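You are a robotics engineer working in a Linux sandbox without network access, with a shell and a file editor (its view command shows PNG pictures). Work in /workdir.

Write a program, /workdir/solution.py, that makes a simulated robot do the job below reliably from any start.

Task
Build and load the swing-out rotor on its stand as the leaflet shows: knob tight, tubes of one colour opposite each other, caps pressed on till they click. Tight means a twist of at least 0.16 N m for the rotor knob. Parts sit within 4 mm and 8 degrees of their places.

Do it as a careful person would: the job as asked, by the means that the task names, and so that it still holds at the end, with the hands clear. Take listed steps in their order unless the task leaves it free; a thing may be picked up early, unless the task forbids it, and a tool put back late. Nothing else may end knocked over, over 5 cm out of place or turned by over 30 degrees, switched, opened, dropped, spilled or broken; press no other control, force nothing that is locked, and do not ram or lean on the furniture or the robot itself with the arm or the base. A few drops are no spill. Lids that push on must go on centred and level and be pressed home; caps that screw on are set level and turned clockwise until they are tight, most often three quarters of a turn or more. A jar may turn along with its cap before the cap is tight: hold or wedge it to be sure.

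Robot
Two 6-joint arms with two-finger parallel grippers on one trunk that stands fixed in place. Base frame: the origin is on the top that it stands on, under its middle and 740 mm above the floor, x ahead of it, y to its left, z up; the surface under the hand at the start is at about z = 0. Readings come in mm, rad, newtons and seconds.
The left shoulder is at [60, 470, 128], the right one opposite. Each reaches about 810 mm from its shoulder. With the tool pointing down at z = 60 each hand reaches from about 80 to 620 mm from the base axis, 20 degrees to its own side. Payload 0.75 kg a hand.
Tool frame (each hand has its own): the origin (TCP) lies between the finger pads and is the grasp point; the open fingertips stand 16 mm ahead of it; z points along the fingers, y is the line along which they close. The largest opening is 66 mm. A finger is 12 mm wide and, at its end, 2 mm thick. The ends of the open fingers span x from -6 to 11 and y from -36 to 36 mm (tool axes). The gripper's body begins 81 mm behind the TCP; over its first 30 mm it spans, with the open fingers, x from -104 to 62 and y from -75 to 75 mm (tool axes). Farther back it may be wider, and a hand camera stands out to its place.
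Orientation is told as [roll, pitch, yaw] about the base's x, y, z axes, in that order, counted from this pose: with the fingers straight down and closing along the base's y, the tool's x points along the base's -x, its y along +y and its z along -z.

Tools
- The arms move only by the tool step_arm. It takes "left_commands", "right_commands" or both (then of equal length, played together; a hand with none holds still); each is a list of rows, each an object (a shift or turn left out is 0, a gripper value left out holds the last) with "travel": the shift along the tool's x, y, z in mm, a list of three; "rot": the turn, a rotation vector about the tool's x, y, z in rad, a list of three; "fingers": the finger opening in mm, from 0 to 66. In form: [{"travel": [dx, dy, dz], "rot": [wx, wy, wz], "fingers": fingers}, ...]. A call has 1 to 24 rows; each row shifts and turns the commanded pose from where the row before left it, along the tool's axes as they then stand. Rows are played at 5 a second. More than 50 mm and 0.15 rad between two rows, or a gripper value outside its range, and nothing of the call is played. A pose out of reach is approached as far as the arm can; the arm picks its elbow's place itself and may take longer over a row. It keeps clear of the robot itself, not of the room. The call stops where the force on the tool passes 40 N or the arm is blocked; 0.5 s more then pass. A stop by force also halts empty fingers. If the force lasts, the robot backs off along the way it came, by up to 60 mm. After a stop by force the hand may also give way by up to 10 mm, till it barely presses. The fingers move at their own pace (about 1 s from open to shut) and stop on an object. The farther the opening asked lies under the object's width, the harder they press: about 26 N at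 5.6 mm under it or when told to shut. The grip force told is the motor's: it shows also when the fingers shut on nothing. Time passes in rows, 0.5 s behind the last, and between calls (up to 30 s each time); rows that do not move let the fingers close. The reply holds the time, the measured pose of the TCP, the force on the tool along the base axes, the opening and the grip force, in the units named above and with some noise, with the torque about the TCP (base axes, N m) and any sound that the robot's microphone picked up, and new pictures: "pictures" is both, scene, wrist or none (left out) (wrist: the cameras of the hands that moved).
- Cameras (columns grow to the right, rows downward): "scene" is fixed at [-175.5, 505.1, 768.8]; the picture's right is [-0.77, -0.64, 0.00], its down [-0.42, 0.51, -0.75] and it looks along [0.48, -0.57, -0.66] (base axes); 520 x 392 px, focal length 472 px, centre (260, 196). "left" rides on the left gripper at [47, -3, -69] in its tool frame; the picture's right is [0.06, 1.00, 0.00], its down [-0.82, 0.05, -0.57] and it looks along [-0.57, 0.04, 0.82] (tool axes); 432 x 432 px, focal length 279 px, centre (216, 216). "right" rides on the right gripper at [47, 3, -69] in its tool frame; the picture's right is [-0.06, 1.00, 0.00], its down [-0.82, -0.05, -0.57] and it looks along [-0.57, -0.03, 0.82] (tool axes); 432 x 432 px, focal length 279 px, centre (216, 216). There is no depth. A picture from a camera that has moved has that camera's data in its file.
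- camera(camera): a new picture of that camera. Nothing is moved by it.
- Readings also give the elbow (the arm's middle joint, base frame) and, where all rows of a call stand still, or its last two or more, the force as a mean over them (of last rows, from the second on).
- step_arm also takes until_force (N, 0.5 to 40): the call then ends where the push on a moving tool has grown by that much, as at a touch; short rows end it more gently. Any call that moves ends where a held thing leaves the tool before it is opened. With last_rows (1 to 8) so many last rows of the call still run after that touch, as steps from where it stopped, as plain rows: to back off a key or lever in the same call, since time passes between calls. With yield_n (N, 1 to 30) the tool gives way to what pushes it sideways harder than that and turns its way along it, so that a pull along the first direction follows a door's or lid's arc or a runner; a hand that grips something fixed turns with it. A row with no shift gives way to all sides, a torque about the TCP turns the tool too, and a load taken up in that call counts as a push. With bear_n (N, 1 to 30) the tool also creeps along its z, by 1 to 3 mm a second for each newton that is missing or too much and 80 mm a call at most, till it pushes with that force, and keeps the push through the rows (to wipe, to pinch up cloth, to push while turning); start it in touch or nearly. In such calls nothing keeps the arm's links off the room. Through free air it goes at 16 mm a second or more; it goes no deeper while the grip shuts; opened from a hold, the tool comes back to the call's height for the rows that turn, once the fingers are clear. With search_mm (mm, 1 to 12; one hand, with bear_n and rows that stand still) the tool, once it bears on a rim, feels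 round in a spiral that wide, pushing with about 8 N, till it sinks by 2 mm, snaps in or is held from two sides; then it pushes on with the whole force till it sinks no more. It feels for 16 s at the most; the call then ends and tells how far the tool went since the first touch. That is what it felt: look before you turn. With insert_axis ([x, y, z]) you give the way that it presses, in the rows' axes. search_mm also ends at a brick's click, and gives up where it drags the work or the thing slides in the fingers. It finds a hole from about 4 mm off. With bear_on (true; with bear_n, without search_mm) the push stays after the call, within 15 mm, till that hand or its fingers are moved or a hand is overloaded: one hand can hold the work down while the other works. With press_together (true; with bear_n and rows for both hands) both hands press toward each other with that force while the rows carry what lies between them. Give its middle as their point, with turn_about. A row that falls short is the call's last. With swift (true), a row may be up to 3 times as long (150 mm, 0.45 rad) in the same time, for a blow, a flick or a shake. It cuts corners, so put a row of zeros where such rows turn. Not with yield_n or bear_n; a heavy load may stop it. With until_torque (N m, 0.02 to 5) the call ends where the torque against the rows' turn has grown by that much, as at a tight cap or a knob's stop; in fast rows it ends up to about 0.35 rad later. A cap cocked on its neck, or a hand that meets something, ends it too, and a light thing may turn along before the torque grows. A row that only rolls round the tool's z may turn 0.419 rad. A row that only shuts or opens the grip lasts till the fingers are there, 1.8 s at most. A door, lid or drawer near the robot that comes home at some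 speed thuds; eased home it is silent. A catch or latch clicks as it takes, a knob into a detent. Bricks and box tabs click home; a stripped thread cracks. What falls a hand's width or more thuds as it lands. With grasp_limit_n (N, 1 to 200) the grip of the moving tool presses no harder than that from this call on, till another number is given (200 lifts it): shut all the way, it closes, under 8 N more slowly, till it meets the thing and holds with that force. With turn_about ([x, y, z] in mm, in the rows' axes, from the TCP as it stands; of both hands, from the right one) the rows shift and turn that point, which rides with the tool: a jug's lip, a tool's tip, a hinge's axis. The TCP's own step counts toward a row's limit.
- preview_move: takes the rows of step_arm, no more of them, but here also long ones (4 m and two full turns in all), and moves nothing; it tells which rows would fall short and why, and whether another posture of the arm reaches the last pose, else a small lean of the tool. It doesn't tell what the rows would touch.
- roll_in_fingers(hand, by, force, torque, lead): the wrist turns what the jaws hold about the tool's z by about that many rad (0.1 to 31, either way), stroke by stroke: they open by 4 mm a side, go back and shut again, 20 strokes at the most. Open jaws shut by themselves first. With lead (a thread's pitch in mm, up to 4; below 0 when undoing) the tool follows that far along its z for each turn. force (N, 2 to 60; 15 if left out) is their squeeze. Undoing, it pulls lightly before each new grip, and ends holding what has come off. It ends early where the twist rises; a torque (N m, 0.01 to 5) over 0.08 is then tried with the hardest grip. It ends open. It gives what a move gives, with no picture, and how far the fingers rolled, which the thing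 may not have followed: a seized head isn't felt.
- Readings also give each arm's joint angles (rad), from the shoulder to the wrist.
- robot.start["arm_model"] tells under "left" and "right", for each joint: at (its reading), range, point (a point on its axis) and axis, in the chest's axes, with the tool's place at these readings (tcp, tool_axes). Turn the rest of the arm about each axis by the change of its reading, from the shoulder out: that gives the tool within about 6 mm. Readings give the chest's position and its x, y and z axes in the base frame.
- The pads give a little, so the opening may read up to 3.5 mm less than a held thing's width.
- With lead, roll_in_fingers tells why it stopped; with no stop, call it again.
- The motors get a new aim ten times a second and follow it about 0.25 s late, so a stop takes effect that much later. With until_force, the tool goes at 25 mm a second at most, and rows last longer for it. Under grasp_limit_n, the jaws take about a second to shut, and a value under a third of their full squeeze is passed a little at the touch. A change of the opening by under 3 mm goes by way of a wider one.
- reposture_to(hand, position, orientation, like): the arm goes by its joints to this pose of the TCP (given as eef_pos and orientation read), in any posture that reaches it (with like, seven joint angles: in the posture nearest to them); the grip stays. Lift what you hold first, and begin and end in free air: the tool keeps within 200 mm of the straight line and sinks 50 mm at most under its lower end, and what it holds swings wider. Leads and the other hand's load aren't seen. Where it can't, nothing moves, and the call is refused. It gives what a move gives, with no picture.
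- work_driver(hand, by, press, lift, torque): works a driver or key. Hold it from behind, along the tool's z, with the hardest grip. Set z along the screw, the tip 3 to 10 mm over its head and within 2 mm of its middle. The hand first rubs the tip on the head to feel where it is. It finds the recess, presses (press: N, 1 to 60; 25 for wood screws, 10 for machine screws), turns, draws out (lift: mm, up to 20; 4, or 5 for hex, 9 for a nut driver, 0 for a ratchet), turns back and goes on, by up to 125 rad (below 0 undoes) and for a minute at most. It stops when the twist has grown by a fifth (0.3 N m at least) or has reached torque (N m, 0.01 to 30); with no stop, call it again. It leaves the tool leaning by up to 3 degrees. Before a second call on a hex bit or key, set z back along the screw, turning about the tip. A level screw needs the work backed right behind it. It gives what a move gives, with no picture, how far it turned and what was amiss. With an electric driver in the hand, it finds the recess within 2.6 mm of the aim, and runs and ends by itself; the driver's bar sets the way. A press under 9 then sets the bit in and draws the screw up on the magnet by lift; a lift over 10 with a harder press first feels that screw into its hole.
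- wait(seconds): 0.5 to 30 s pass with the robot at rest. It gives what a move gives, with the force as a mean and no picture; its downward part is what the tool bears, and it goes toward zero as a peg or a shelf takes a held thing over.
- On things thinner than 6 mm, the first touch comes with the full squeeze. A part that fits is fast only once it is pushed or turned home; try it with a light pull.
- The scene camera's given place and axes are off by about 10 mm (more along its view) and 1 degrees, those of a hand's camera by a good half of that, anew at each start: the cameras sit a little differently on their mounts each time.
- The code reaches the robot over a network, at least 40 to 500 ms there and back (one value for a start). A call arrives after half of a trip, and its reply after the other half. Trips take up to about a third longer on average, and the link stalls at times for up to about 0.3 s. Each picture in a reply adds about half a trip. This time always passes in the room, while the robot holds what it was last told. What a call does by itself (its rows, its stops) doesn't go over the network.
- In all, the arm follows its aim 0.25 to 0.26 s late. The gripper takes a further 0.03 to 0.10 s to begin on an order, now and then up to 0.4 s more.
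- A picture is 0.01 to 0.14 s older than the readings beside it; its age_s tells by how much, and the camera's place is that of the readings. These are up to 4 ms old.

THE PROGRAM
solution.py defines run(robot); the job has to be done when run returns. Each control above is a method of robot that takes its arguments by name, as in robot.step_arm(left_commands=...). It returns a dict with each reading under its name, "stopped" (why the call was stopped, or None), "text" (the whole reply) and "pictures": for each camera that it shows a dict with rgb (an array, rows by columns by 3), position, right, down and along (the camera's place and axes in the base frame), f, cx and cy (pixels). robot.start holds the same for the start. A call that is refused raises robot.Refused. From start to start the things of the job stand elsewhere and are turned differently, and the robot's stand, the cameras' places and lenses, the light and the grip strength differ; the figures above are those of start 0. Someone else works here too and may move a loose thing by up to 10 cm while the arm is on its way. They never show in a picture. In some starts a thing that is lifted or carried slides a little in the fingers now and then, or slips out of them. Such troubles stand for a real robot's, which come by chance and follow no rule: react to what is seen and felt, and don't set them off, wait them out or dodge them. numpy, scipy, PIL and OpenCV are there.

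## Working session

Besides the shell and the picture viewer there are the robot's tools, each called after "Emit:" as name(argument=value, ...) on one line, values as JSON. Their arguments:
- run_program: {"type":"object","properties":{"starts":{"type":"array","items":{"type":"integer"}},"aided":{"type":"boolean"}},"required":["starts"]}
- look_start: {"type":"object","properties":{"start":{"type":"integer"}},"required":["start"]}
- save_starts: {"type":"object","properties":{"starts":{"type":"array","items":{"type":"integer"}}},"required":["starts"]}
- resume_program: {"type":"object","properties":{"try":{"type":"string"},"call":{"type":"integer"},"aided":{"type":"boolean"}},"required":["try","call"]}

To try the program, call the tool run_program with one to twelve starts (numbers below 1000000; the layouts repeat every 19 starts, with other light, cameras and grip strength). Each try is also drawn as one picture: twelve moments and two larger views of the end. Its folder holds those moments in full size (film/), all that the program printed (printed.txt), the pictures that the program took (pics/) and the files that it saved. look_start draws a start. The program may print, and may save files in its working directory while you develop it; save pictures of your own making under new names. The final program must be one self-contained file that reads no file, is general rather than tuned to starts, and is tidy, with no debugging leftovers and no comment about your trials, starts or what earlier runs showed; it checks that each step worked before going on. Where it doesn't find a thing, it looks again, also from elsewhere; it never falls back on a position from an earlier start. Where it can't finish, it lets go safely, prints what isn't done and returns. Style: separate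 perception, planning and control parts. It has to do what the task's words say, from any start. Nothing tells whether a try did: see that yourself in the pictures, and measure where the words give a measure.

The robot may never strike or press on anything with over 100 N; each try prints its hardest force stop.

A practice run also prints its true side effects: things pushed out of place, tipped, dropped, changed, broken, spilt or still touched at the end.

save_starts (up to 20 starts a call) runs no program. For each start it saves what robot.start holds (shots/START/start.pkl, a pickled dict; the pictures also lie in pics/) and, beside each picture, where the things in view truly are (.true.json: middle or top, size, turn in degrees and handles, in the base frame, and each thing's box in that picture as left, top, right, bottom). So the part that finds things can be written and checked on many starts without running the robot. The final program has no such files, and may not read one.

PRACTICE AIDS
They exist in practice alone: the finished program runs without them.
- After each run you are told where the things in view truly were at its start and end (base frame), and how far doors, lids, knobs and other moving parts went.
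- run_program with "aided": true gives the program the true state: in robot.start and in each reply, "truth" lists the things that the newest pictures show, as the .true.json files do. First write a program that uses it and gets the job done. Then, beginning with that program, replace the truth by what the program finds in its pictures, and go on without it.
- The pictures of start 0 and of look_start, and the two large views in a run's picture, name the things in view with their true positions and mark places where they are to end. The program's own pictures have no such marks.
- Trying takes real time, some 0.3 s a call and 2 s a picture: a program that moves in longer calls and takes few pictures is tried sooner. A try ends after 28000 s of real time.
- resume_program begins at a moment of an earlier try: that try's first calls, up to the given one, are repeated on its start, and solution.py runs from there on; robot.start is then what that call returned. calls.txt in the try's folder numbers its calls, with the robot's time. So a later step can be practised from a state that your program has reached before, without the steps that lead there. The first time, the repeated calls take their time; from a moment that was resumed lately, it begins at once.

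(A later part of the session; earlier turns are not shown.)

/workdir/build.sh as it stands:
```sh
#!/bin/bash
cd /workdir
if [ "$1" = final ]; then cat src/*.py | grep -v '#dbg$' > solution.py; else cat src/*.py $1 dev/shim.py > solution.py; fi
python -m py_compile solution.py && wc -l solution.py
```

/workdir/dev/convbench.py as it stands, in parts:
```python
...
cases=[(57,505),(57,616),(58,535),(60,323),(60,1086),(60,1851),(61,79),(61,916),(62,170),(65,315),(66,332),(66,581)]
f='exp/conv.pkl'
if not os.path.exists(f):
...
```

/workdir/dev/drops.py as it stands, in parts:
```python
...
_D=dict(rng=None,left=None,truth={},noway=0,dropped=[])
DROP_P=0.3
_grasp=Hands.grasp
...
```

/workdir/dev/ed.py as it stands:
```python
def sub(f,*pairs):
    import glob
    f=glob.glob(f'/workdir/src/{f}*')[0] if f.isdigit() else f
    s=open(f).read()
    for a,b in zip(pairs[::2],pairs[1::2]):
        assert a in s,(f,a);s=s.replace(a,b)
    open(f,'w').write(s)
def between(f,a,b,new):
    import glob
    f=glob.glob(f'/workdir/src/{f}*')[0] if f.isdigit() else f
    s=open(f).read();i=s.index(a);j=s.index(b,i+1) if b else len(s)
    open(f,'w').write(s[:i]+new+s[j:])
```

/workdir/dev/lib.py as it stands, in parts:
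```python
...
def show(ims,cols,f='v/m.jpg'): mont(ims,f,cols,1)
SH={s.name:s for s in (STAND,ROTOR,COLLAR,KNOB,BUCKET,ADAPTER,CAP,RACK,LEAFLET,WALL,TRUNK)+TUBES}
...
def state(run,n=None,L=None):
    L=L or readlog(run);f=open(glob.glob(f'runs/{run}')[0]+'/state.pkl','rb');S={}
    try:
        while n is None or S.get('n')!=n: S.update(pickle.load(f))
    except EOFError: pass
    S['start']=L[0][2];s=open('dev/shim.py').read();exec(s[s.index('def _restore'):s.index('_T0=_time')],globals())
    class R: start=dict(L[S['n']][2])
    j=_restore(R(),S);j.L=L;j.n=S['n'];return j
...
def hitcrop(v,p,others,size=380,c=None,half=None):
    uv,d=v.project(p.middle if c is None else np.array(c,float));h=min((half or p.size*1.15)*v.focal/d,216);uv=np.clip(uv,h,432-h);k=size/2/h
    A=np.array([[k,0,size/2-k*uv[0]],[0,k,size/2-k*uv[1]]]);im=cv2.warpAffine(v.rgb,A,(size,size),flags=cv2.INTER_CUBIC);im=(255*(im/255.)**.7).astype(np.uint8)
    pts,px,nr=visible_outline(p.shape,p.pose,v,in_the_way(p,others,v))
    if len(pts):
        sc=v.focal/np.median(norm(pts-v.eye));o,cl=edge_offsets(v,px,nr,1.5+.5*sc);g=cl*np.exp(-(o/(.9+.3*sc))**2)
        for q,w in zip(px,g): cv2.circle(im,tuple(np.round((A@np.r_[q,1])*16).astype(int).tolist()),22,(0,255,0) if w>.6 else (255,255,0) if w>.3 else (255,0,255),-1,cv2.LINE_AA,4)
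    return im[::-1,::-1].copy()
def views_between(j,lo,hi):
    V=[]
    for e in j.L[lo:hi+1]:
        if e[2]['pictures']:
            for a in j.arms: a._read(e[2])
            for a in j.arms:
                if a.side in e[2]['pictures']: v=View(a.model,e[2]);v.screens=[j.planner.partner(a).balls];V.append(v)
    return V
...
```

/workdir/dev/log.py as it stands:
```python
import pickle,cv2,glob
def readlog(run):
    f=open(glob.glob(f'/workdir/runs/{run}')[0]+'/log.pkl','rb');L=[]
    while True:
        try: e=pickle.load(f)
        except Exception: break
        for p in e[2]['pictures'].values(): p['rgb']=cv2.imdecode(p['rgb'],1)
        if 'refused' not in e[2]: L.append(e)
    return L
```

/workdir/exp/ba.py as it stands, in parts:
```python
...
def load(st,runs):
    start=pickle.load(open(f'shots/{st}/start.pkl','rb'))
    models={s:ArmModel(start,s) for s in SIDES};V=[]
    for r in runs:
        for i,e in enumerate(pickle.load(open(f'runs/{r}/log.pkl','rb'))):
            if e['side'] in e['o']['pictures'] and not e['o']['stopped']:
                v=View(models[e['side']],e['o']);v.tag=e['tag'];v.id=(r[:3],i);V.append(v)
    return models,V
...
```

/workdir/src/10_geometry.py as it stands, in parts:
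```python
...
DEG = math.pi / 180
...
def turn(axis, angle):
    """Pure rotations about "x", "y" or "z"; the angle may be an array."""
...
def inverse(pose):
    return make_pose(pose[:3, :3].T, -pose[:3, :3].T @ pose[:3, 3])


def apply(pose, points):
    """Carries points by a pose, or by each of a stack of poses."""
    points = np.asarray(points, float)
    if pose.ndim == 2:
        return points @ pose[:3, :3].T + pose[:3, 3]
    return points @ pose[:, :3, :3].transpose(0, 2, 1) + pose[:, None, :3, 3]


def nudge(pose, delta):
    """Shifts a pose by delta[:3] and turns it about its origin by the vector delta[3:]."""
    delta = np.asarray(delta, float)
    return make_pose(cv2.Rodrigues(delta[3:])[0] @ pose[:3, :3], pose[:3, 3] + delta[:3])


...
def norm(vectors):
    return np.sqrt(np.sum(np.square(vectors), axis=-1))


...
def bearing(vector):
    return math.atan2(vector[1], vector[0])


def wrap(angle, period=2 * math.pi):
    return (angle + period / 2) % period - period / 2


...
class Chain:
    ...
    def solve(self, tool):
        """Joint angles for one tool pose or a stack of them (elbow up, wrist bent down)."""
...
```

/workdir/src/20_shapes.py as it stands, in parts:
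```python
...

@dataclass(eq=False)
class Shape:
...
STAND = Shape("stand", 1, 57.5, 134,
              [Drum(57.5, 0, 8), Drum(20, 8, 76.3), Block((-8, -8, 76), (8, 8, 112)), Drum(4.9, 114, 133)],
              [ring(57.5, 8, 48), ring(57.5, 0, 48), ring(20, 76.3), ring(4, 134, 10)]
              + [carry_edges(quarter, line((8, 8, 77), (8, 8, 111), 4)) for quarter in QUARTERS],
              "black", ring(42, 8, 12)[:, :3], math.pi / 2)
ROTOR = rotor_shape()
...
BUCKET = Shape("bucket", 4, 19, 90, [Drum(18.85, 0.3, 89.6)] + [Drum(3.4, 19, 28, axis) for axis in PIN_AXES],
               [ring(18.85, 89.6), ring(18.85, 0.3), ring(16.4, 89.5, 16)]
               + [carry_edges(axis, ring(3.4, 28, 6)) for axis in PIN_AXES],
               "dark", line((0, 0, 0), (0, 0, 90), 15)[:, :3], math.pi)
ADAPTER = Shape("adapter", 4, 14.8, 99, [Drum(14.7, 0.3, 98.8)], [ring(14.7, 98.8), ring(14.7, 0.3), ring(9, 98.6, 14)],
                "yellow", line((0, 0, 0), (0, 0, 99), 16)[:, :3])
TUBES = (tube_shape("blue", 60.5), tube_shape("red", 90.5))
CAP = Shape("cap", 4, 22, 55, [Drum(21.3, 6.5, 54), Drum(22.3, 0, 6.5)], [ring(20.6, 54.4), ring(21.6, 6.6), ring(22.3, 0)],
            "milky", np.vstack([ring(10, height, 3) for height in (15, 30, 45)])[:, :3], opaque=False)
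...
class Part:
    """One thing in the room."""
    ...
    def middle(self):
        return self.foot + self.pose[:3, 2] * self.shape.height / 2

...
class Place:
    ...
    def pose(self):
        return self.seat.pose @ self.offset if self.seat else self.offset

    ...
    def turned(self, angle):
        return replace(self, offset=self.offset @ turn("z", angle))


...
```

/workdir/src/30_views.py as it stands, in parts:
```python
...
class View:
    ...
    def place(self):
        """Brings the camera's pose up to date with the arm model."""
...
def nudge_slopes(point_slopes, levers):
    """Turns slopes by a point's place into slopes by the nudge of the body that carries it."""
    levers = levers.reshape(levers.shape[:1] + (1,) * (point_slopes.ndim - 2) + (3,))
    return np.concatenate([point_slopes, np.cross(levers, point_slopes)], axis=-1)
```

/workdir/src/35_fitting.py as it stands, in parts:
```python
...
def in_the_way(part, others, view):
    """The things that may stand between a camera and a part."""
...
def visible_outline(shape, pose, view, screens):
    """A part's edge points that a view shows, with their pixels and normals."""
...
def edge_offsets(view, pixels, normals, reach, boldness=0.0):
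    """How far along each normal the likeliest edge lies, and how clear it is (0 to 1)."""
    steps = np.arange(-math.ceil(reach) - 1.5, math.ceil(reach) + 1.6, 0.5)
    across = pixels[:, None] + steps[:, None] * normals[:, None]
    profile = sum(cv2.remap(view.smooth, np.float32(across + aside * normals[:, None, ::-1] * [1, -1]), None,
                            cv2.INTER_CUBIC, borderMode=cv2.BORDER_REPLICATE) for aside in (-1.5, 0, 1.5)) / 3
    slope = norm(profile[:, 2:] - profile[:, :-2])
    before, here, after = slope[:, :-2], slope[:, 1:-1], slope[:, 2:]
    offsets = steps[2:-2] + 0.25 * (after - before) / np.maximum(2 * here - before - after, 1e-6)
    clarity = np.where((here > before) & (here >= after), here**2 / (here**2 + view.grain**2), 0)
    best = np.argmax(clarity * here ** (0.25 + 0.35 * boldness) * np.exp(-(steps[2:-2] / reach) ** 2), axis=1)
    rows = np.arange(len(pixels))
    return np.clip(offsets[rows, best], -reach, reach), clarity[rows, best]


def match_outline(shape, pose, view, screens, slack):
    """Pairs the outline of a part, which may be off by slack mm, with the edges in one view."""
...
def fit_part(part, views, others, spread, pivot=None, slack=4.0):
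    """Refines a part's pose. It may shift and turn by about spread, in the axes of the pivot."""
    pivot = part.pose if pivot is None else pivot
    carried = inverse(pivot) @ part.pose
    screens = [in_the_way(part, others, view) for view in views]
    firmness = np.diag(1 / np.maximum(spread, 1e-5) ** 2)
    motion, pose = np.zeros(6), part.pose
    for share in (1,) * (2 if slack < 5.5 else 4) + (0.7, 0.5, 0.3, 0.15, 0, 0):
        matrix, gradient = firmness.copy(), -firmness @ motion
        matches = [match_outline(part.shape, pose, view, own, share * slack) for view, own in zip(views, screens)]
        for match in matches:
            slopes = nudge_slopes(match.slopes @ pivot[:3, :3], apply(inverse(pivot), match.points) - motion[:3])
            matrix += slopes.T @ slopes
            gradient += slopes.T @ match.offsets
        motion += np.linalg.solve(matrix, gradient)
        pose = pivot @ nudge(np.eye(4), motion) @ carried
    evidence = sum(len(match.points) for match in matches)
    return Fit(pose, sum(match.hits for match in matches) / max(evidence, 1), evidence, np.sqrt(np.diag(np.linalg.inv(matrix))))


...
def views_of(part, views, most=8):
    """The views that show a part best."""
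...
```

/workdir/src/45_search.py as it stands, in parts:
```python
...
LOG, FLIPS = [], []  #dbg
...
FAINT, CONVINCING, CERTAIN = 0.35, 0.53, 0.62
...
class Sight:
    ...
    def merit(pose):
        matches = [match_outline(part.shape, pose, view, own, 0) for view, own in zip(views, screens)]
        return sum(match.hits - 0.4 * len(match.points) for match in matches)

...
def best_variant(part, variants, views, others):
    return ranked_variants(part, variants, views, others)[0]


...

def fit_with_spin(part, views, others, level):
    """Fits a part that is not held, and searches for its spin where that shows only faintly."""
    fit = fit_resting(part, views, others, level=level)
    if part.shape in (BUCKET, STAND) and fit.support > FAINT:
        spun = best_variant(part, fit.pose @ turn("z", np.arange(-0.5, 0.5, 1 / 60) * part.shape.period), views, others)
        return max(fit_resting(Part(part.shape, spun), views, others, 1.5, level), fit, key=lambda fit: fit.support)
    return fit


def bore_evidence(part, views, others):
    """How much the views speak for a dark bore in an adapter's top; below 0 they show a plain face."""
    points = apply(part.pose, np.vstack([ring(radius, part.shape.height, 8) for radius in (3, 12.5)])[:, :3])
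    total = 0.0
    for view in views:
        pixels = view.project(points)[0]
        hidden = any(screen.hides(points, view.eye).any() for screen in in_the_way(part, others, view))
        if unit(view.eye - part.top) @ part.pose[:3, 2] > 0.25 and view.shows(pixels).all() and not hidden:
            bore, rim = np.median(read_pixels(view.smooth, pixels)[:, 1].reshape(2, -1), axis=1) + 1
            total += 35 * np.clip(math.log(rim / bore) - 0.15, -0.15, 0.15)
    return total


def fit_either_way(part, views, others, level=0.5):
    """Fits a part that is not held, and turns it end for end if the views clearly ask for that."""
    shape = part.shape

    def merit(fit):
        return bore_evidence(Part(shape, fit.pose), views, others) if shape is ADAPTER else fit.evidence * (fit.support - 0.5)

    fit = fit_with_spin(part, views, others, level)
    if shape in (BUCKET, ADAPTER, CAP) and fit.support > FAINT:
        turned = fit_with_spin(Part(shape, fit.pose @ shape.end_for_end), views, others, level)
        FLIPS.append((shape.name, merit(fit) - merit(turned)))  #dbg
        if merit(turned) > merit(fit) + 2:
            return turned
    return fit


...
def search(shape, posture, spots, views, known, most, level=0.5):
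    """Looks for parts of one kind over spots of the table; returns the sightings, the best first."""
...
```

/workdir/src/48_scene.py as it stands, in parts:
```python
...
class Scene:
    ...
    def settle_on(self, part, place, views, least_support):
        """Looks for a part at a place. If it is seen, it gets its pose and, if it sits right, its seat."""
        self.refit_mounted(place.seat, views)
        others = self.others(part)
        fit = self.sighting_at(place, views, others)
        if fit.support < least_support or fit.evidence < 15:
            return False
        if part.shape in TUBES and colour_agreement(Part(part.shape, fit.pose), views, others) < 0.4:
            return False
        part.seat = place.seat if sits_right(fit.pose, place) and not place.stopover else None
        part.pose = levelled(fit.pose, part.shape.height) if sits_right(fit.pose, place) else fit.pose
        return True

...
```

```bash
cd /workdir; export OMP_NUM_THREADS=1; cat > /tmp/e.py <<'E'
exec(open('/workdir/dev/ed.py').read())
sub('48','''        part.seat = place.seat if sits_right''','''        if part.shape is ADAPTER and bore_evidence(Part(ADAPTER, fit.pose), views, others) < -3:
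            fit.pose = fit.pose @ ADAPTER.end_for_end
        part.seat = place.seat if sits_right''')
E
python /tmp/e.py; cat > /tmp/t.py <<'E'
exec(open('/workdir/dev/lib.py').read())
import resource,cProfile,pstats
j=state('019_start65',222);V=views_between(j,95,177);j.L=None;print(len(V),resource.getrusage(0).ru_maxrss//1024)
for sh in (BUCKET,ROTOR,CAP,TUBES[0]):
  for po in ('upright','lying','tumbled'):
    if sh is ROTOR and po=='lying': continue
    t=time.time();S=search(sh,po,j.scene.spots,V,j.scene.things,3);print(sh.name,po,round(time.time()-t,1),resource.getrusage(0).ru_maxrss//1024,[(s.part.middle.round(),round(s.support,2)) for s in S[:2]])
E
python /tmp/t.py
```

```text
38 331
bucket upright 2.1 332 []
bucket lying 5.6 333 [(array([ 327., -217.,   18.]), np.float64(0.55))]
bucket tumbled 8.4 479 []
rotor upright 1.8 479 []
rotor tumbled 9.8 479 [(array([632., 239.,  20.]), np.float64(0.43))]
cap upright 1.0 479 []
cap lying 1.7 479 []
cap tumbled 7.5 479 [(array([ 501., -336.,  -19.]), np.float64(0.37))]
blue tube upright 0.9 479 []
blue tube lying 1.2 479 []
blue tube tumbled 8.2 479 [(array([ 80., 110.,  68.]), np.float64(0.43)), (array([ 97., 142., 172.]), np.float64(0.39))]
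```

```bash
cd /workdir; export OMP_NUM_THREADS=1; cat > /tmp/t.py <<'E'
exec(open('/workdir/dev/lib.py').read())
j=state('019_start65',222);V=views_between(j,95,177);T=j.scene.things
_f=fit_resting
def fit_resting(p,*a,**k):
    f=_f(p,*a,**k);q=Part(p.shape,f.pose);print(p.middle,round(bearing(p.pose[:,2])/DEG,1),'->',q.middle,round(bearing(q.pose[:,2])/DEG,1),q.pose[2,:3],round(f.support,2),f.evidence);return f
S=search(BUCKET,'lying',j.scene.spots,V,T,1);p=S[0].part
show([hitcrop(v,p,T,300) for v in views_of(p,V)],4)
E
python /tmp/t.py
```

```text
[ 334.   -220.     18.73] -110.0 -> [ 331.53 -219.45   18.28] -109.4 [-1.    0.   -0.02] 0.39 717
[ 331.53 -219.45   18.28] -109.4 -> [ 331.09 -219.31   18.1 ] -109.6 [-0.46  0.89 -0.02] 0.42 650
[ 331.09 -219.31   18.1 ] 70.4 -> [ 327.66 -217.86   17.74] 67.5 [0.45 0.89 0.02] 0.46 677
[ 327.66 -217.86   17.74] 67.5 -> [ 326.72 -217.38   17.61] 65.8 [-0.45  0.89  0.02] 0.55 669
[ 329.96 -215.03   17.61] 65.8 -> [ 329.02 -214.72   17.53] 65.4 [-0.44  0.89  0.05] 0.33 672
[ 325.49 -213.57   17.61] 65.8 -> [ 325.7  -215.68   17.62] 65.7 [-0.46  0.89 -0.01] 0.46 673
[ 322.72 -217.38   17.61] 65.8 -> [ 324.58 -216.67   18.01] 66.6 [-0.46  0.89  0.02] 0.48 670
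[ 325.49 -221.18   17.61] 65.8 -> [ 324.93 -220.79   17.62] 65.1 [-0.46  0.89  0.02] 0.45 659
[ 329.96 -219.73   17.61] 65.8 -> [ 330.42 -219.05   18.11] 64.7 [-0.45  0.89  0.03] 0.4 664
```

View /workdir/v/m.jpg

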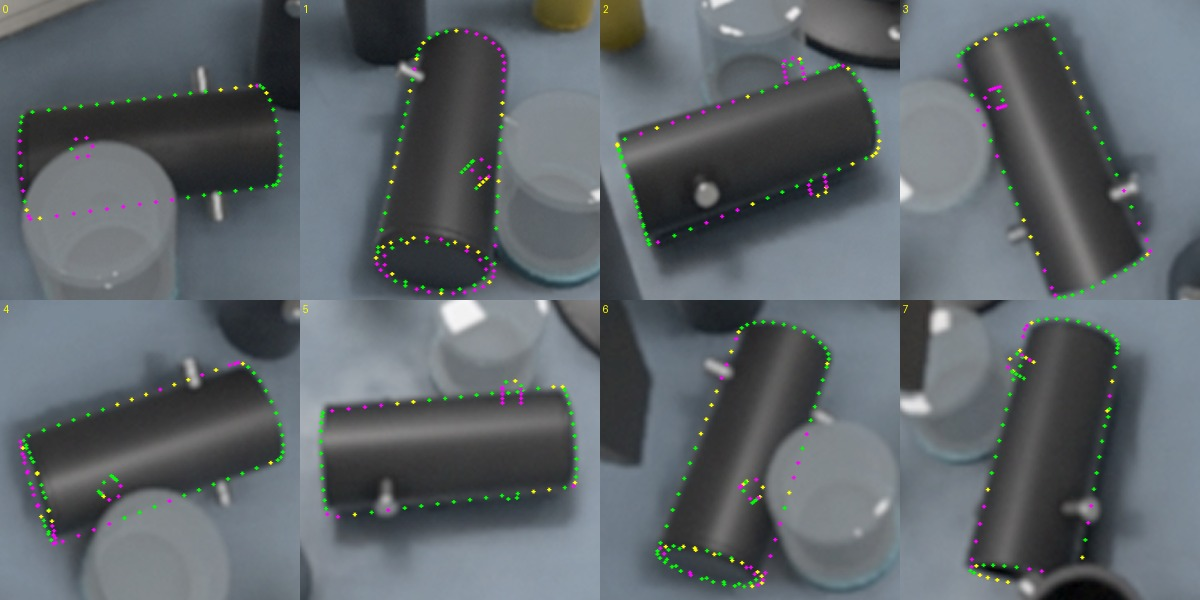

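```bash
cd /workdir; export OMP_NUM_THREADS=1; cat > /tmp/e.py <<'E'
exec(open('/workdir/dev/ed.py').read())
between('35','    for share in (1,) *','    evidence = sum','''    for share, repeats in ((1, 8 if slack > 5.5 else 2), (0.7, 1), (0.5, 1), (0.3, 1), (0.15, 1), (0, 2)):
        for _ in range(repeats):
            matrix, gradient = firmness.copy(), -firmness @ motion
            matches = [match_outline(part.shape, pose, view, own, share * slack) for view, own in zip(views, screens)]
            for match in matches:
                slopes = nudge_slopes(match.slopes @ pivot[:3, :3], apply(inverse(pivot), match.points) - motion[:3])
                matrix += slopes.T @ slopes
                gradient += slopes.T @ match.offsets
            step = np.linalg.solve(matrix, gradient)
            motion += step
            pose = pivot @ nudge(np.eye(4), motion) @ carried
            if norm(step[:3]) + part.size * norm(step[3:]) < 0.3:
                break
''')
sub('35','here**2 / (here**2 + view.grain**2)','1 / (1 + (view.grain * (1 + 3 * boldness) / (here + 1e-6)) ** 2)')
between('45','    fit = fit_with_spin(part, views, others, level)\n    if shape in','@dataclass','''    def turned(fit):
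        return fit_with_spin(Part(shape, fit.pose @ shape.end_for_end), views, others, level)

    fit = fit_with_spin(part, views, others, level)
    if shape in (BUCKET, ADAPTER, CAP) and fit.support > FAINT:
        rival = turned(fit)
        if merit(rival) > merit(fit):
            fit = max(fit, turned(rival), key=merit)
        FLIPS.append((shape.name, merit(fit) - merit(rival)))  #dbg
        if merit(rival) > merit(fit) + 2:
            return rival
    return fit


''')
E
python /tmp/e.py; python /tmp/t.py;  python dev/convbench.py
```

```text
[ 334.   -220.     18.73] -110.0 -> [ 329.57 -218.75   18.21] -109.9 [-1.    0.   -0.01] 0.41 720
[ 329.57 -218.75   18.21] -109.9 -> [ 329.24 -218.69   18.11] -110.2 [-0.45  0.89 -0.  ] 0.44 653
[ 329.24 -218.69   18.11] 69.8 -> [ 326.36 -217.04   18.  ] 64.2 [ 0.45  0.89 -0.01] 0.59 679
[ 326.36 -217.04   18.  ] 64.2 -> [ 326.43 -217.06   17.92] 64.1 [-0.46  0.89 -0.01] 0.63 674
[ 326.43 -217.06   17.92] -115.9 -> [ 326.19 -217.15   17.9 ] -115.8 [0.46 0.89 0.  ] 0.61 648
[ 326.19 -217.15   17.9 ] -115.8 -> [ 326.25 -217.19   17.9 ] -115.7 [ 0.93 -0.36  0.01] 0.63 711
[ 329.49 -214.84   17.9 ] -115.7 -> [ 328.43 -214.13   18.35] -116.5 [ 0.93 -0.36  0.01] 0.41 721
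[ 325.02 -213.39   17.9 ] -115.7 -> [ 325.18 -215.46   18.26] -115.9 [ 0.93 -0.37  0.02] 0.43 718
[ 322.25 -217.19   17.9 ] -115.7 -> [ 323.88 -216.65   18.  ] -115.4 [ 0.93 -0.37  0.01] 0.39 713
[ 325.02 -220.99   17.9 ] -115.7 -> [ 324.6  -220.89   17.9 ] -116.3 [ 0.93 -0.37  0.01] 0.5 696
[ 329.49 -219.54   17.9 ] -115.7 -> [ 330.11 -219.17   18.32] -115.4 [ 0.93 -0.36  0.01] 0.41 707
now 0.95 {'bucl': '36/40', 'adau': '50/50', 'bucu': '20/20', 'bluu': '15/15', 'adal': '20/20', 'redu': '10/10', 'coll': '5/5', 'capu': '15/15', 'blul': '0/5', 'rotu': '5/5'}
```

```bash
cd /workdir; export OMP_NUM_THREADS=1; cat > /tmp/t.py <<'E'
exec(open('/workdir/dev/lib.py').read())
C=pickle.load(open('exp/conv.pkl','rb'));I=[]
def pin_evidence(part, views, others):
    total = 0.0
    for view in views:
        points, pixels, normals = visible_outline(BUCKET, part.pose, view, in_the_way(part, others, view))
        on_pins = norm(apply(inverse(part.pose), points)[:, :2]) > 20
        if on_pins.any():
            total += np.sum(edge_offsets(view, pixels[on_pins], normals[on_pins], 1.0, 1.0)[1] - 0.35)
    return total
for st,sh,pose,V,O in C:
  O=[Part(SH[n],p) for n,p in O];p=Part(SH[sh],pose)
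  if sh=='bucket':
    f=fit_either_way(p,V,O);p.pose=f.pose;B=[]
    for P in (p.pose,p.pose@BUCKET.end_for_end):
        G=P@turn('z',np.arange(-90,90,3)*DEG);s=[pin_evidence(Part(BUCKET,g),V,O) for g in G];k=np.argmax(s);B.append((G[k],round(max(s)),k*3-90,round(s[30])))
    print(st,p.posture,round(f.support,2),round(FLIPS[-1][1]),B[0][1:],B[1][1:3],[round(pin_evidence(Part(BUCKET,B[0][0]),[v],O)-max(pin_evidence(Part(BUCKET,g),[v],O) for g in G[::2])) for v in V])
    if p.posture=='lying': I+=[hitcrop(V[0],Part(BUCKET,B[0][0]),O,250)]
show(I,4)
E
python /tmp/t.py | sed 's/np.int64//g'
```

```text
57 lying 0.76 45 (59, (0), 59) (-18, (-66)) [6, 13, 4, 9, 2, 6, 5, 11]
57 upright 0.8 68 (64, (-3), 63) (16, (15)) [-1, 5, 6, 5, 5, 3, 5, 4]
57 lying 0.75 12 (54, (0), 54) (-9, (81)) [6, 11, 5, 10, -1, -2, 6, 12]
61 lying 0.73 42 (60, (0), 60) (-2, (-90)) [8, 8, 8, 6, 6, 2, 2, 1]
61 upright 0.81 80 (61, (0), 61) (-8, (-24)) [6, 8, 4, 6, 7, 7, 2, 10]
62 lying 0.74 34 (69, (-3), 64) (-17, (72)) [6, 11, 11, 7, 10, 11, 7, 5]
62 upright 0.76 69 (58, (0), 58) (-17, (-66)) [7, 5, 6, 7, 8, 7, 12, 4]
65 lying 0.66 2 (44, (-3), 41) (-6, (69)) [7, 8, 5, 9, 2, 4, 2, 0]
65 upright 0.74 70 (54, (0), 54) (-3, (3)) [4, 2, 2, 0, 8, 5, 4, 5]
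66 lying 0.78 44 (50, (3), 46) (-1, (54)) [3, 4, 5, 1, 7, 5, 1, 5]
66 lying 0.78 30 (80, (0), 80) (-12, (-78)) [10, 10, 8, 9, 5, 9, 10, 7]
65 lying 0.64 2 (-11, (-6), -13) (49, (-84)) [-5, -7, -11, -8, -12, -12, -7, -6]
```

```bash
cd /workdir; export OMP_NUM_THREADS=1; cat > /tmp/e.py <<'E'
exec(open('/workdir/dev/ed.py').read())
between('45','def fit_with_spin','def bore_evidence','''def pin_evidence(part, views, others):
    """How much the views speak for a bucket's pins being where its pose puts them."""
    total = 0.0
    for view in views:
        points, pixels, normals = visible_outline(BUCKET, part.pose, view, in_the_way(part, others, view))
        on_pins = norm(apply(inverse(part.pose), points)[:, :2]) > 20
        if on_pins.any():
            total += np.sum(edge_offsets(view, pixels[on_pins], normals[on_pins], 1.0, boldness=1.0)[1] - 0.35)
    return total


def fit_with_spin(part, views, others, level):
    """Fits a part that is not held, and searches for its spin where that shows only faintly."""
    shape, fit = part.shape, fit_resting(part, views, others, level=level)
    if shape not in (BUCKET, STAND) or fit.support < FAINT:
        return fit
    spins = fit.pose @ turn("z", wrap(np.arange(60) / 60, 1) * shape.period)
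    if shape is BUCKET:
        spun = max(spins, key=lambda pose: pin_evidence(Part(shape, pose), views, others) + 2 * pose[:, 0] @ fit.pose[:, 0])
    else:
        spun = best_variant(part, spins, views, others)
    return fit_resting(Part(shape, spun), views, others, 1.5, level)


''')
sub('45','''        return bore_evidence(Part(shape, fit.pose), views, others) if shape is ADAPTER else fit.evidence * (fit.support - 0.5)
''','''        evidence = {ADAPTER: bore_evidence, BUCKET: pin_evidence}.get(shape)
        return evidence(Part(shape, fit.pose), views, others) if evidence else fit.evidence * (fit.support - 0.5)
''','merit(fit) + 2:','merit(fit) + 3.5:')
E
python /tmp/e.py; python /tmp/t.py | sed 's/np.int64//g' | cut -c1-50; ./build.sh dev/drops.py
```

```text
57 lying 0.75 75 (58, (0), 58) (-17, (-66)) [6, 12
57 upright 0.79 48 (64, (0), 64) (16, (12)) [0, 4,
57 lying 0.75 64 (55, (0), 55) (-10, (87)) [7, 11,
61 lying 0.73 62 (57, (0), 57) (-2, (-3)) [8, 8, 7
61 upright 0.81 70 (61, (0), 61) (-8, (-24)) [6, 8
62 lying 0.73 83 (71, (3), 67) (-17, (66)) [7, 11,
62 upright 0.76 77 (58, (0), 58) (-17, (-66)) [7, 
65 lying 0.66 52 (43, (0), 43) (-8, (66)) [6, 8, 6
65 upright 0.73 58 (55, (0), 55) (-1, (3)) [6, 3, 
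66 lying 0.77 54 (49, (-6), 48) (-4, (57)) [2, 4, 
66 lying 0.75 92 (81, (-3), 80) (-12, (-72)) [10, 
65 lying 0.63 -54 (48, (3), 41) (-13, (-87)) [-2, 
2685 solution.py
```

```bash
cd /workdir; sed -i 's/DROP_P=0.3/DROP_P=0.22/' dev/drops.py; ./build.sh dev/drops.py
```

```text
2685 solution.py
```

Emit:
run_program(starts=[67,68,69,70,71,72,73,74], aided=true)

```text
start 67: the program ran to its end; ended at 2551 s after 1177 calls; force stops 0; side effects: none; picture: runs/020_start67/film.png
truly, at the start (base frame, mm): rotor middle [414.0, 173.0, 19.0], turned -88.0 degrees; brass collar middle [308.0, -6.0, 6.0], turned 4.0 degrees; rotor bucket middle [406.0, -6.0, 45.0], turned -35.0 degrees; tube adapter middle [222.0, -97.0, 50.0], turned 141.0 degrees; red sample tube middle [282.0, 202.0, 65.0], turned -119.0 degrees; rotor bucket middle [448.0, -346.0, 45.0], turned -117.0 degrees; tube adapter middle [231.0, -238.0, 50.0], turned 0.0 degrees; blue sample tube middle [241.0, 129.0, 65.0], turned -119.0 degrees; rotor bucket middle [379.0, -195.0, 45.0], turned -148.0 degrees; tube adapter middle [279.0, -376.0, 50.0], turned -8.0 degrees; red sample tube middle [262.0, 166.0, 65.0], turned -119.0 degrees; rotor bucket middle [441.0, -438.0, 45.0], turned 63.0 degrees; tube adapter middle [292.0, -283.0, 50.0], turned 168.0 degrees; blue sample tube middle [221.0, 93.0, 65.0], turned -119.0 degrees; rotor knob middle [473.0, -254.0, 14.0], turned 166.0 degrees; bucket cap middle [147.0, -281.0, 28.0], turned -73.0 degrees
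truly, at the end (base frame, mm): rotor middle [397.0, -90.0, 95.0], turned 2.0 degrees; brass collar middle [397.0, -90.0, 120.0], turned 112.0 degrees; rotor bucket middle [469.0, -87.0, 65.0], turned 2.0 degrees; tube adapter middle [469.0, -86.0, 74.0], turned 31.0 degrees; rotor bucket middle [395.0, -17.0, 65.0], turned -88.0 degrees; tube adapter middle [325.0, -93.0, 74.0], turned 122.0 degrees; rotor bucket middle [326.0, -93.0, 65.0], turned 1.0 degrees; tube adapter middle [394.0, -17.0, 74.0], turned 145.0 degrees; red sample tube middle [399.0, -164.0, 90.0], turned 153.0 degrees; rotor bucket middle [400.0, -162.0, 65.0], turned 92.0 degrees; tube adapter middle [400.0, -163.0, 74.0], turned 27.0 degrees; blue sample tube middle [326.0, -92.0, 90.0], turned -134.0 degrees; rotor knob middle [397.0, -90.0, 140.0], turned 83.0 degrees; bucket cap middle [147.0, -281.0, 28.0], turned -73.0 degrees; bucket cap middle [356.0, -377.0, 28.0], turned -48.0 degrees; bucket cap middle [536.0, -509.0, 28.0], turned 134.0 degrees

start 68: the program ran to its end; ended at 4017 s after 1633 calls; force stops 0; side effects: none; picture: runs/020_start68/film.png
truly, at the start (base frame, mm): rotor middle [410.0, 159.0, 19.0], turned -173.0 degrees; brass collar middle [262.0, -57.0, 6.0], turned -100.0 degrees; rotor bucket middle [169.0, -46.0, 45.0], turned 101.0 degrees; tube adapter middle [628.0, -387.0, 50.0], turned -107.0 degrees; red sample tube middle [263.0, 162.0, 65.0], turned -90.0 degrees; rotor bucket middle [329.0, -323.0, 45.0], turned -54.0 degrees; tube adapter middle [405.0, -349.0, 50.0], turned -19.0 degrees; blue sample tube middle [263.0, 78.0, 65.0], turned -90.0 degrees; rotor bucket middle [433.0, -31.0, 45.0], turned -154.0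 degrees; tube adapter middle [388.0, -449.0, 50.0], turned 75.0 degrees; red sample tube middle [263.0, 120.0, 65.0], turned -90.0 degrees; rotor bucket middle [428.0, -210.0, 45.0], turned -136.0 degrees; tube adapter middle [209.0, -439.0, 50.0], turned 108.0 degrees; blue sample tube middle [263.0, 36.0, 65.0], turned -90.0 degrees; rotor knob middle [165.0, 61.0, 14.0], turned -60.0 degrees; bucket cap middle [299.0, -244.0, 28.0], turned -9.0 degrees
truly, at the end (base frame, mm): rotor middle [397.0, -140.0, 95.0], turned -90.0 degrees; brass collar middle [397.0, -140.0, 120.0], turned -74.0 degrees; rotor bucket middle [396.0, -68.0, 65.0], turned 91.0 degrees; tube adapter middle [397.0, -211.0, 74.0], turned -153.0 degrees; red sample tube middle [263.0, 162.0, 65.0], turned -90.0 degrees; rotor bucket middle [325.0, -139.0, 65.0], turned -179.0 degrees; tube adapter middle [396.0, -69.0, 74.0], turned -122.0 degrees; blue sample tube middle [263.0, 78.0, 65.0], turned -90.0 degrees; rotor bucket middle [398.0, -211.0, 65.0], turned -89.0 degrees; tube adapter middle [325.0, -139.0, 74.0], turned 172.0 degrees; red sample tube middle [263.0, 120.0, 65.0], turned -90.0 degrees; rotor bucket middle [469.0, -140.0, 65.0], turned 0.0 degrees; tube adapter middle [160.0, -471.0, 15.0], turned 157.0 degrees; blue sample tube middle [263.0, 36.0, 65.0], turned -90.0 degrees; rotor knob middle [503.0, -178.0, 14.0], turned -31.0 degrees; bucket cap middle [299.0, -244.0, 28.0], turned -9.0 degrees

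start 69: the program ran to its end; ended at 1978 s after 946 calls; force stops 0; side effects: none; picture: runs/020_start69/film.png
truly, at the start (base frame, mm): rotor middle [414.0, 132.0, 19.0], turned -92.0 degrees; brass collar middle [137.0, 214.0, 6.0], turned 61.0 degrees; rotor bucket middle [374.0, -27.0, 45.0], turned 120.0 degrees; tube adapter middle [183.0, -57.0, 50.0], turned 108.0 degrees; red sample tube middle [265.0, 177.0, 65.0], turned -84.0 degrees; rotor bucket middle [394.0, -322.0, 45.0], turned 0.0 degrees; tube adapter middle [295.0, -241.0, 50.0], turned -154.0 degrees; blue sample tube middle [274.0, 93.0, 65.0], turned -84.0 degrees; rotor bucket middle [229.0, -455.0, 45.0], turned 168.0 degrees; tube adapter middle [181.0, -540.0, 50.0], turned -21.0 degrees; red sample tube middle [269.0, 135.0, 65.0], turned -84.0 degrees; rotor bucket middle [141.0, -255.0, 45.0], turned 30.0 degrees; tube adapter middle [212.0, -341.0, 50.0], turned -151.0 degrees; blue sample tube middle [279.0, 51.0, 65.0], turned -84.0 degrees; rotor knob middle [288.0, -126.0, 14.0], turned -14.0 degrees; bucket cap middle [356.0, -438.0, 28.0], turned -91.0 degrees
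truly, at the end (base frame, mm): rotor middle [397.0, -140.0, 95.0], turned -1.0 degrees; brass collar middle [397.0, -140.0, 120.0], turned 68.0 degrees; rotor bucket middle [325.0, -139.0, 65.0], turned 0.0 degrees; tube adapter middle [396.0, -69.0, 74.0], turned 56.0 degrees; red sample tube middle [396.0, -212.0, 90.0], turned 17.0 degrees; rotor bucket middle [396.0, -68.0, 65.0], turned 90.0 degrees; tube adapter middle [326.0, -139.0, 74.0], turned -132.0 degrees; blue sample tube middle [468.0, -139.0, 90.0], turned -114.0 degrees; rotor bucket middle [469.0, -140.0, 65.0], turned -180.0 degrees; tube adapter middle [469.0, -140.0, 74.0], turned 162.0 degrees; red sample tube middle [396.0, -70.0, 90.0], turned -100.0 degrees; rotor bucket middle [395.0, -212.0, 65.0], turned 89.0 degrees; tube adapter middle [395.0, -212.0, 74.0], turned -73.0 degrees; blue sample tube middle [325.0, -140.0, 90.0], turned -77.0 degrees; rotor knob middle [397.0, -140.0, 140.0], turned 92.0 degrees; bucket cap middle [395.0, -212.0, 130.0], turned 61.0 degrees

start 70: the program ran to its end; ended at 3228 s after 1565 calls; force stops 0; side effects: none; picture: runs/020_start70/film.png
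truly, at the start (base frame, mm): rotor middle [424.0, 33.0, 19.0], turned -92.0 degrees; brass collar middle [386.0, -263.0, 6.0], turned -43.0 degrees; rotor bucket middle [472.0, -231.0, 45.0], turned 93.0 degrees; tube adapter middle [265.0, -298.0, 50.0], turned 29.0 degrees; red sample tube middle [235.0, 109.0, 65.0], turned -80.0 degrees; rotor bucket middle [118.0, -138.0, 45.0], turned 173.0 degrees; tube adapter middle [343.0, -468.0, 50.0], turned -14.0 degrees; blue sample tube middle [250.0, 26.0, 65.0], turned -80.0 degrees; rotor bucket middle [224.0, -481.0, 45.0], turned -124.0 degrees; tube adapter middle [564.0, -546.0, 50.0], turned 114.0 degrees; red sample tube middle [243.0, 68.0, 65.0], turned -80.0 degrees; rotor bucket middle [324.0, -355.0, 45.0], turned -92.0 degrees; tube adapter middle [461.0, -318.0, 50.0], turned 62.0 degrees; blue sample tube middle [257.0, -15.0, 65.0], turned -80.0 degrees; rotor knob middle [288.0, -197.0, 14.0], turned -139.0 degrees; bucket cap middle [345.0, -576.0, 28.0], turned 42.0 degrees
truly, at the end (base frame, mm): rotor middle [397.0, -190.0, 95.0], turned -89.0 degrees; brass collar middle [397.0, -190.0, 120.0], turned -68.0 degrees; rotor bucket middle [326.0, -190.0, 65.0], turned -179.0 degrees; tube adapter middle [397.0, -118.0, 74.0], turned 92.0 degrees; red sample tube middle [397.0, -118.0, 90.0], turned -151.0 degrees; rotor bucket middle [469.0, -189.0, 65.0], turned 179.0 degrees; tube adapter middle [397.0, -261.0, 74.0], turned -106.0 degrees; blue sample tube middle [327.0, -190.0, 90.0], turned -74.0 degrees; rotor bucket middle [396.0, -118.0, 65.0], turned 90.0 degrees; tube adapter middle [326.0, -190.0, 74.0], turned 154.0 degrees; red sample tube middle [397.0, -261.0, 90.0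], turned -63.0 degrees; rotor bucket middle [397.0, -262.0, 65.0], turned 90.0 degrees; tube adapter middle [469.0, -189.0, 74.0], turned 79.0 degrees; blue sample tube middle [469.0, -190.0, 90.0], turned -52.0 degrees; rotor knob middle [397.0, -190.0, 140.0], turned -36.0 degrees; bucket cap middle [326.0, -190.0, 130.0], turned -147.0 degrees

start 71: the program ran to its end; ended at 3857 s after 1790 calls; force stops 0; side effects: none; picture: runs/020_start71/film.png
truly, at the start (base frame, mm): rotor middle [353.0, 148.0, 19.0], turned -85.0 degrees; brass collar middle [290.0, -2.0, 6.0], turned -98.0 degrees; rotor bucket middle [104.0, -96.0, 45.0], turned 143.0 degrees; tube adapter middle [264.0, -78.0, 50.0], turned 7.0 degrees; red sample tube middle [114.0, 176.0, 65.0], turned -57.0 degrees; rotor bucket middle [223.0, -435.0, 45.0], turned 14.0 degrees; tube adapter middle [356.0, -412.0, 50.0], turned -148.0 degrees; blue sample tube middle [160.0, 105.0, 65.0], turned -57.0 degrees; rotor bucket middle [53.0, -290.0, 45.0], turned -51.0 degrees; tube adapter middle [414.0, -131.0, 50.0], turned -37.0 degrees; red sample tube middle [137.0, 141.0, 65.0], turned -57.0 degrees; rotor bucket middle [419.0, -354.0, 45.0], turned -175.0 degrees; tube adapter middle [411.0, -56.0, 50.0], turned 111.0 degrees; blue sample tube middle [183.0, 70.0, 65.0], turned -57.0 degrees; rotor knob middle [273.0, -188.0, 14.0], turned 122.0 degrees; bucket cap middle [353.0, -175.0, 28.0], turned -7.0 degrees
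truly, at the end (base frame, mm): rotor middle [347.0, -90.0, 95.0], turned -179.0 degrees; brass collar middle [347.0, -90.0, 120.0], turned -67.0 degrees; rotor bucket middle [345.0, -18.0, 65.0], turned -88.0 degrees; tube adapter middle [276.0, -91.0, 74.0], turned -110.0 degrees; red sample tube middle [346.0, -20.0, 90.0], turned -117.0 degrees; rotor bucket middle [349.0, -162.0, 65.0], turned -89.0 degrees; tube adapter middle [350.0, -162.0, 74.0], turned 122.0 degrees; blue sample tube middle [420.0, -89.0, 90.0], turned -99.0 degrees; rotor bucket middle [419.0, -88.0, 65.0], turned -178.0 degrees; tube adapter middle [420.0, -88.0, 74.0], turned 97.0 degrees; red sample tube middle [350.0, -161.0, 90.0], turned 61.0 degrees; rotor bucket middle [275.0, -92.0, 65.0], turned 0.0 degrees; tube adapter middle [346.0, -19.0, 74.0], turned -13.0 degrees; blue sample tube middle [276.0, -91.0, 90.0], turned -73.0 degrees; rotor knob middle [347.0, -90.0, 140.0], turned 166.0 degrees; bucket cap middle [275.0, -92.0, 130.0], turned -98.0 degrees

start 72: the program ran to its end; ended at 2141 s after 1076 calls; force stops 0; side effects: none; picture: runs/020_start72/film.png
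truly, at the start (base frame, mm): rotor middle [395.0, 153.0, 19.0], turned 3.0 degrees; brass collar middle [165.0, -53.0, 6.0], turned 89.0 degrees; rotor bucket middle [158.0, -159.0, 45.0], turned -147.0 degrees; tube adapter middle [210.0, -268.0, 50.0], turned -31.0 degrees; red sample tube middle [248.0, 174.0, 65.0], turned -87.0 degrees; rotor bucket middle [374.0, -12.0, 45.0], turned -68.0 degrees; tube adapter middle [204.0, -511.0, 50.0], turned -64.0 degrees; blue sample tube middle [252.0, 90.0, 65.0], turned -87.0 degrees; rotor bucket middle [324.0, -117.0, 45.0], turned -157.0 degrees; tube adapter middle [471.0, -306.0, 50.0], turned -119.0 degrees; red sample tube middle [250.0, 132.0, 65.0], turned -87.0 degrees; rotor bucket middle [300.0, -194.0, 45.0], turned -72.0 degrees; tube adapter middle [342.0, -427.0, 50.0], turned -77.0 degrees; blue sample tube middle [254.0, 48.0, 65.0], turned -87.0 degrees; rotor knob middle [287.0, -280.0, 14.0], turned 113.0 degrees; bucket cap middle [253.0, -422.0, 28.0], turned -32.0 degrees
truly, at the end (base frame, mm): rotor middle [397.0, -140.0, 95.0], turned 90.0 degrees; brass collar middle [397.0, -140.0, 120.0], turned 69.0 degrees; rotor bucket middle [398.0, -68.0, 65.0], turned 91.0 degrees; tube adapter middle [396.0, -212.0, 74.0], turned 178.0 degrees; red sample tube middle [397.0, -68.0, 90.0], turned -146.0 degrees; rotor bucket middle [325.0, -140.0, 65.0], turned 0.0 degrees; tube adapter middle [398.0, -68.0, 74.0], turned 111.0 degrees; blue sample tube middle [326.0, -140.0, 90.0], turned -134.0 degrees; rotor bucket middle [396.0, -212.0, 65.0], turned -90.0 degrees; tube adapter middle [468.0, -142.0, 74.0], turned -134.0 degrees; red sample tube middle [395.0, -213.0, 90.0], turned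 -117.0 degrees; rotor bucket middle [468.0, -141.0, 65.0], turned 0.0 degrees; tube adapter middle [326.0, -141.0, 74.0], turned 65.0 degrees; blue sample tube middle [467.0, -142.0, 90.0], turned -134.0 degrees; rotor knob middle [397.0, -140.0, 140.0], turned 165.0 degrees; bucket cap middle [398.0, -68.0, 130.0], turned -122.0 degrees

start 73: the program ran to its end; ended at 2420 s after 1235 calls; force stops 0; side effects: none; picture: runs/020_start73/film.png
truly, at the start (base frame, mm): rotor middle [471.0, 183.0, 19.0], turned 100.0 degrees; brass collar middle [282.0, -229.0, 6.0], turned 127.0 degrees; rotor bucket middle [86.0, -142.0, 45.0], turned 84.0 degrees; tube adapter middle [319.0, -159.0, 50.0], turned 79.0 degrees; red sample tube middle [245.0, 215.0, 65.0], turned -58.0 degrees; rotor bucket middle [217.0, -245.0, 45.0], turned 177.0 degrees; tube adapter middle [254.0, -556.0, 50.0], turned -98.0 degrees; blue sample tube middle [290.0, 144.0, 65.0], turned -58.0 degrees; rotor bucket middle [479.0, 27.0, 45.0], turned 158.0 degrees; tube adapter middle [469.0, -98.0, 50.0], turned -156.0 degrees; red sample tube middle [267.0, 179.0, 65.0], turned -58.0 degrees; rotor bucket middle [265.0, -328.0, 45.0], turned -141.0 degrees; tube adapter middle [543.0, -461.0, 50.0], turned 27.0 degrees; blue sample tube middle [312.0, 108.0, 65.0], turned -58.0 degrees; rotor knob middle [399.0, -42.0, 14.0], turned -34.0 degrees; bucket cap middle [452.0, -547.0, 28.0], turned -135.0 degrees
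truly, at the end (base frame, mm): rotor middle [397.0, -140.0, 95.0], turned 90.0 degrees; brass collar middle [397.0, -140.0, 120.0], turned 81.0 degrees; rotor bucket middle [325.0, -139.0, 65.0], turned 180.0 degrees; tube adapter middle [469.0, -142.0, 74.0], turned -132.0 degrees; red sample tube middle [395.0, -215.0, 90.0], turned 73.0 degrees; rotor bucket middle [469.0, -142.0, 65.0], turned -1.0 degrees; tube adapter middle [325.0, -139.0, 74.0], turned 23.0 degrees; blue sample tube middle [332.0, -12.0, 9.0], turned -77.0 degrees; rotor bucket middle [396.0, -69.0, 65.0], turned 90.0 degrees; tube adapter middle [394.0, -214.0, 74.0], turned -119.0 degrees; red sample tube middle [396.0, -69.0, 90.0], turned -170.0 degrees; rotor bucket middle [395.0, -213.0, 65.0], turned -90.0 degrees; tube adapter middle [396.0, -69.0, 74.0], turned 91.0 degrees; blue sample tube middle [469.0, -143.0, 90.0], turned -74.0 degrees; rotor knob middle [397.0, -140.0, 140.0], turned 162.0 degrees; bucket cap middle [452.0, -547.0, 28.0], turned -135.0 degrees

start 74: the program ran to its end; ended at 1180 s after 533 calls; force stops 0; side effects: none; picture: runs/020_start74/film.png
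truly, at the start (base frame, mm): rotor middle [495.0, 240.0, 19.0], turned 0.0 degrees; brass collar middle [233.0, -27.0, 6.0], turned 132.0 degrees; rotor bucket middle [182.0, -137.0, 45.0], turned 119.0 degrees; tube adapter middle [266.0, -404.0, 50.0], turned 32.0 degrees; red sample tube middle [248.0, 214.0, 65.0], turned -91.0 degrees; rotor bucket middle [329.0, 68.0, 45.0], turned -9.0 degrees; tube adapter middle [568.0, -424.0, 50.0], turned 91.0 degrees; blue sample tube middle [247.0, 130.0, 65.0], turned -91.0 degrees; rotor bucket middle [419.0, -251.0, 45.0], turned 52.0 degrees; tube adapter middle [219.0, -209.0, 50.0], turned -36.0 degrees; red sample tube middle [247.0, 172.0, 65.0], turned -91.0 degrees; rotor bucket middle [492.0, -255.0, 45.0], turned 0.0 degrees; tube adapter middle [596.0, -363.0, 50.0], turned 97.0 degrees; blue sample tube middle [246.0, 88.0, 65.0], turned -91.0 degrees; rotor knob middle [300.0, -95.0, 14.0], turned -170.0 degrees; bucket cap middle [134.0, -270.0, 28.0], turned -39.0 degrees
truly, at the end (base frame, mm): rotor middle [397.0, -90.0, 95.0], turned 0.0 degrees; brass collar middle [397.0, -90.0, 120.0], turned 110.0 degrees; rotor bucket middle [182.0, -137.0, 45.0], turned 119.0 degrees; tube adapter middle [258.0, -402.0, 50.0], turned 27.0 degrees; red sample tube middle [248.0, 214.0, 65.0], turned -91.0 degrees; rotor bucket middle [329.0, 68.0, 45.0], turned -9.0 degrees; tube adapter middle [568.0, -424.0, 50.0], turned 91.0 degrees; blue sample tube middle [247.0, 130.0, 65.0], turned -91.0 degrees; rotor bucket middle [494.0, -382.0, 45.0], turned 128.0 degrees; tube adapter middle [219.0, -209.0, 50.0], turned -36.0 degrees; red sample tube middle [247.0, 172.0, 65.0], turned -91.0 degrees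; rotor bucket middle [309.0, -404.0, 19.0], turned 147.0 degrees; tube adapter middle [596.0, -363.0, 50.0], turned 97.0 degrees; blue sample tube middle [246.0, 88.0, 65.0], turned -91.0 degrees; bucket cap middle [134.0, -270.0, 28.0], turned -39.0 degrees; bucket cap middle [398.0, -463.0, 28.0], turned 178.0 degrees
```

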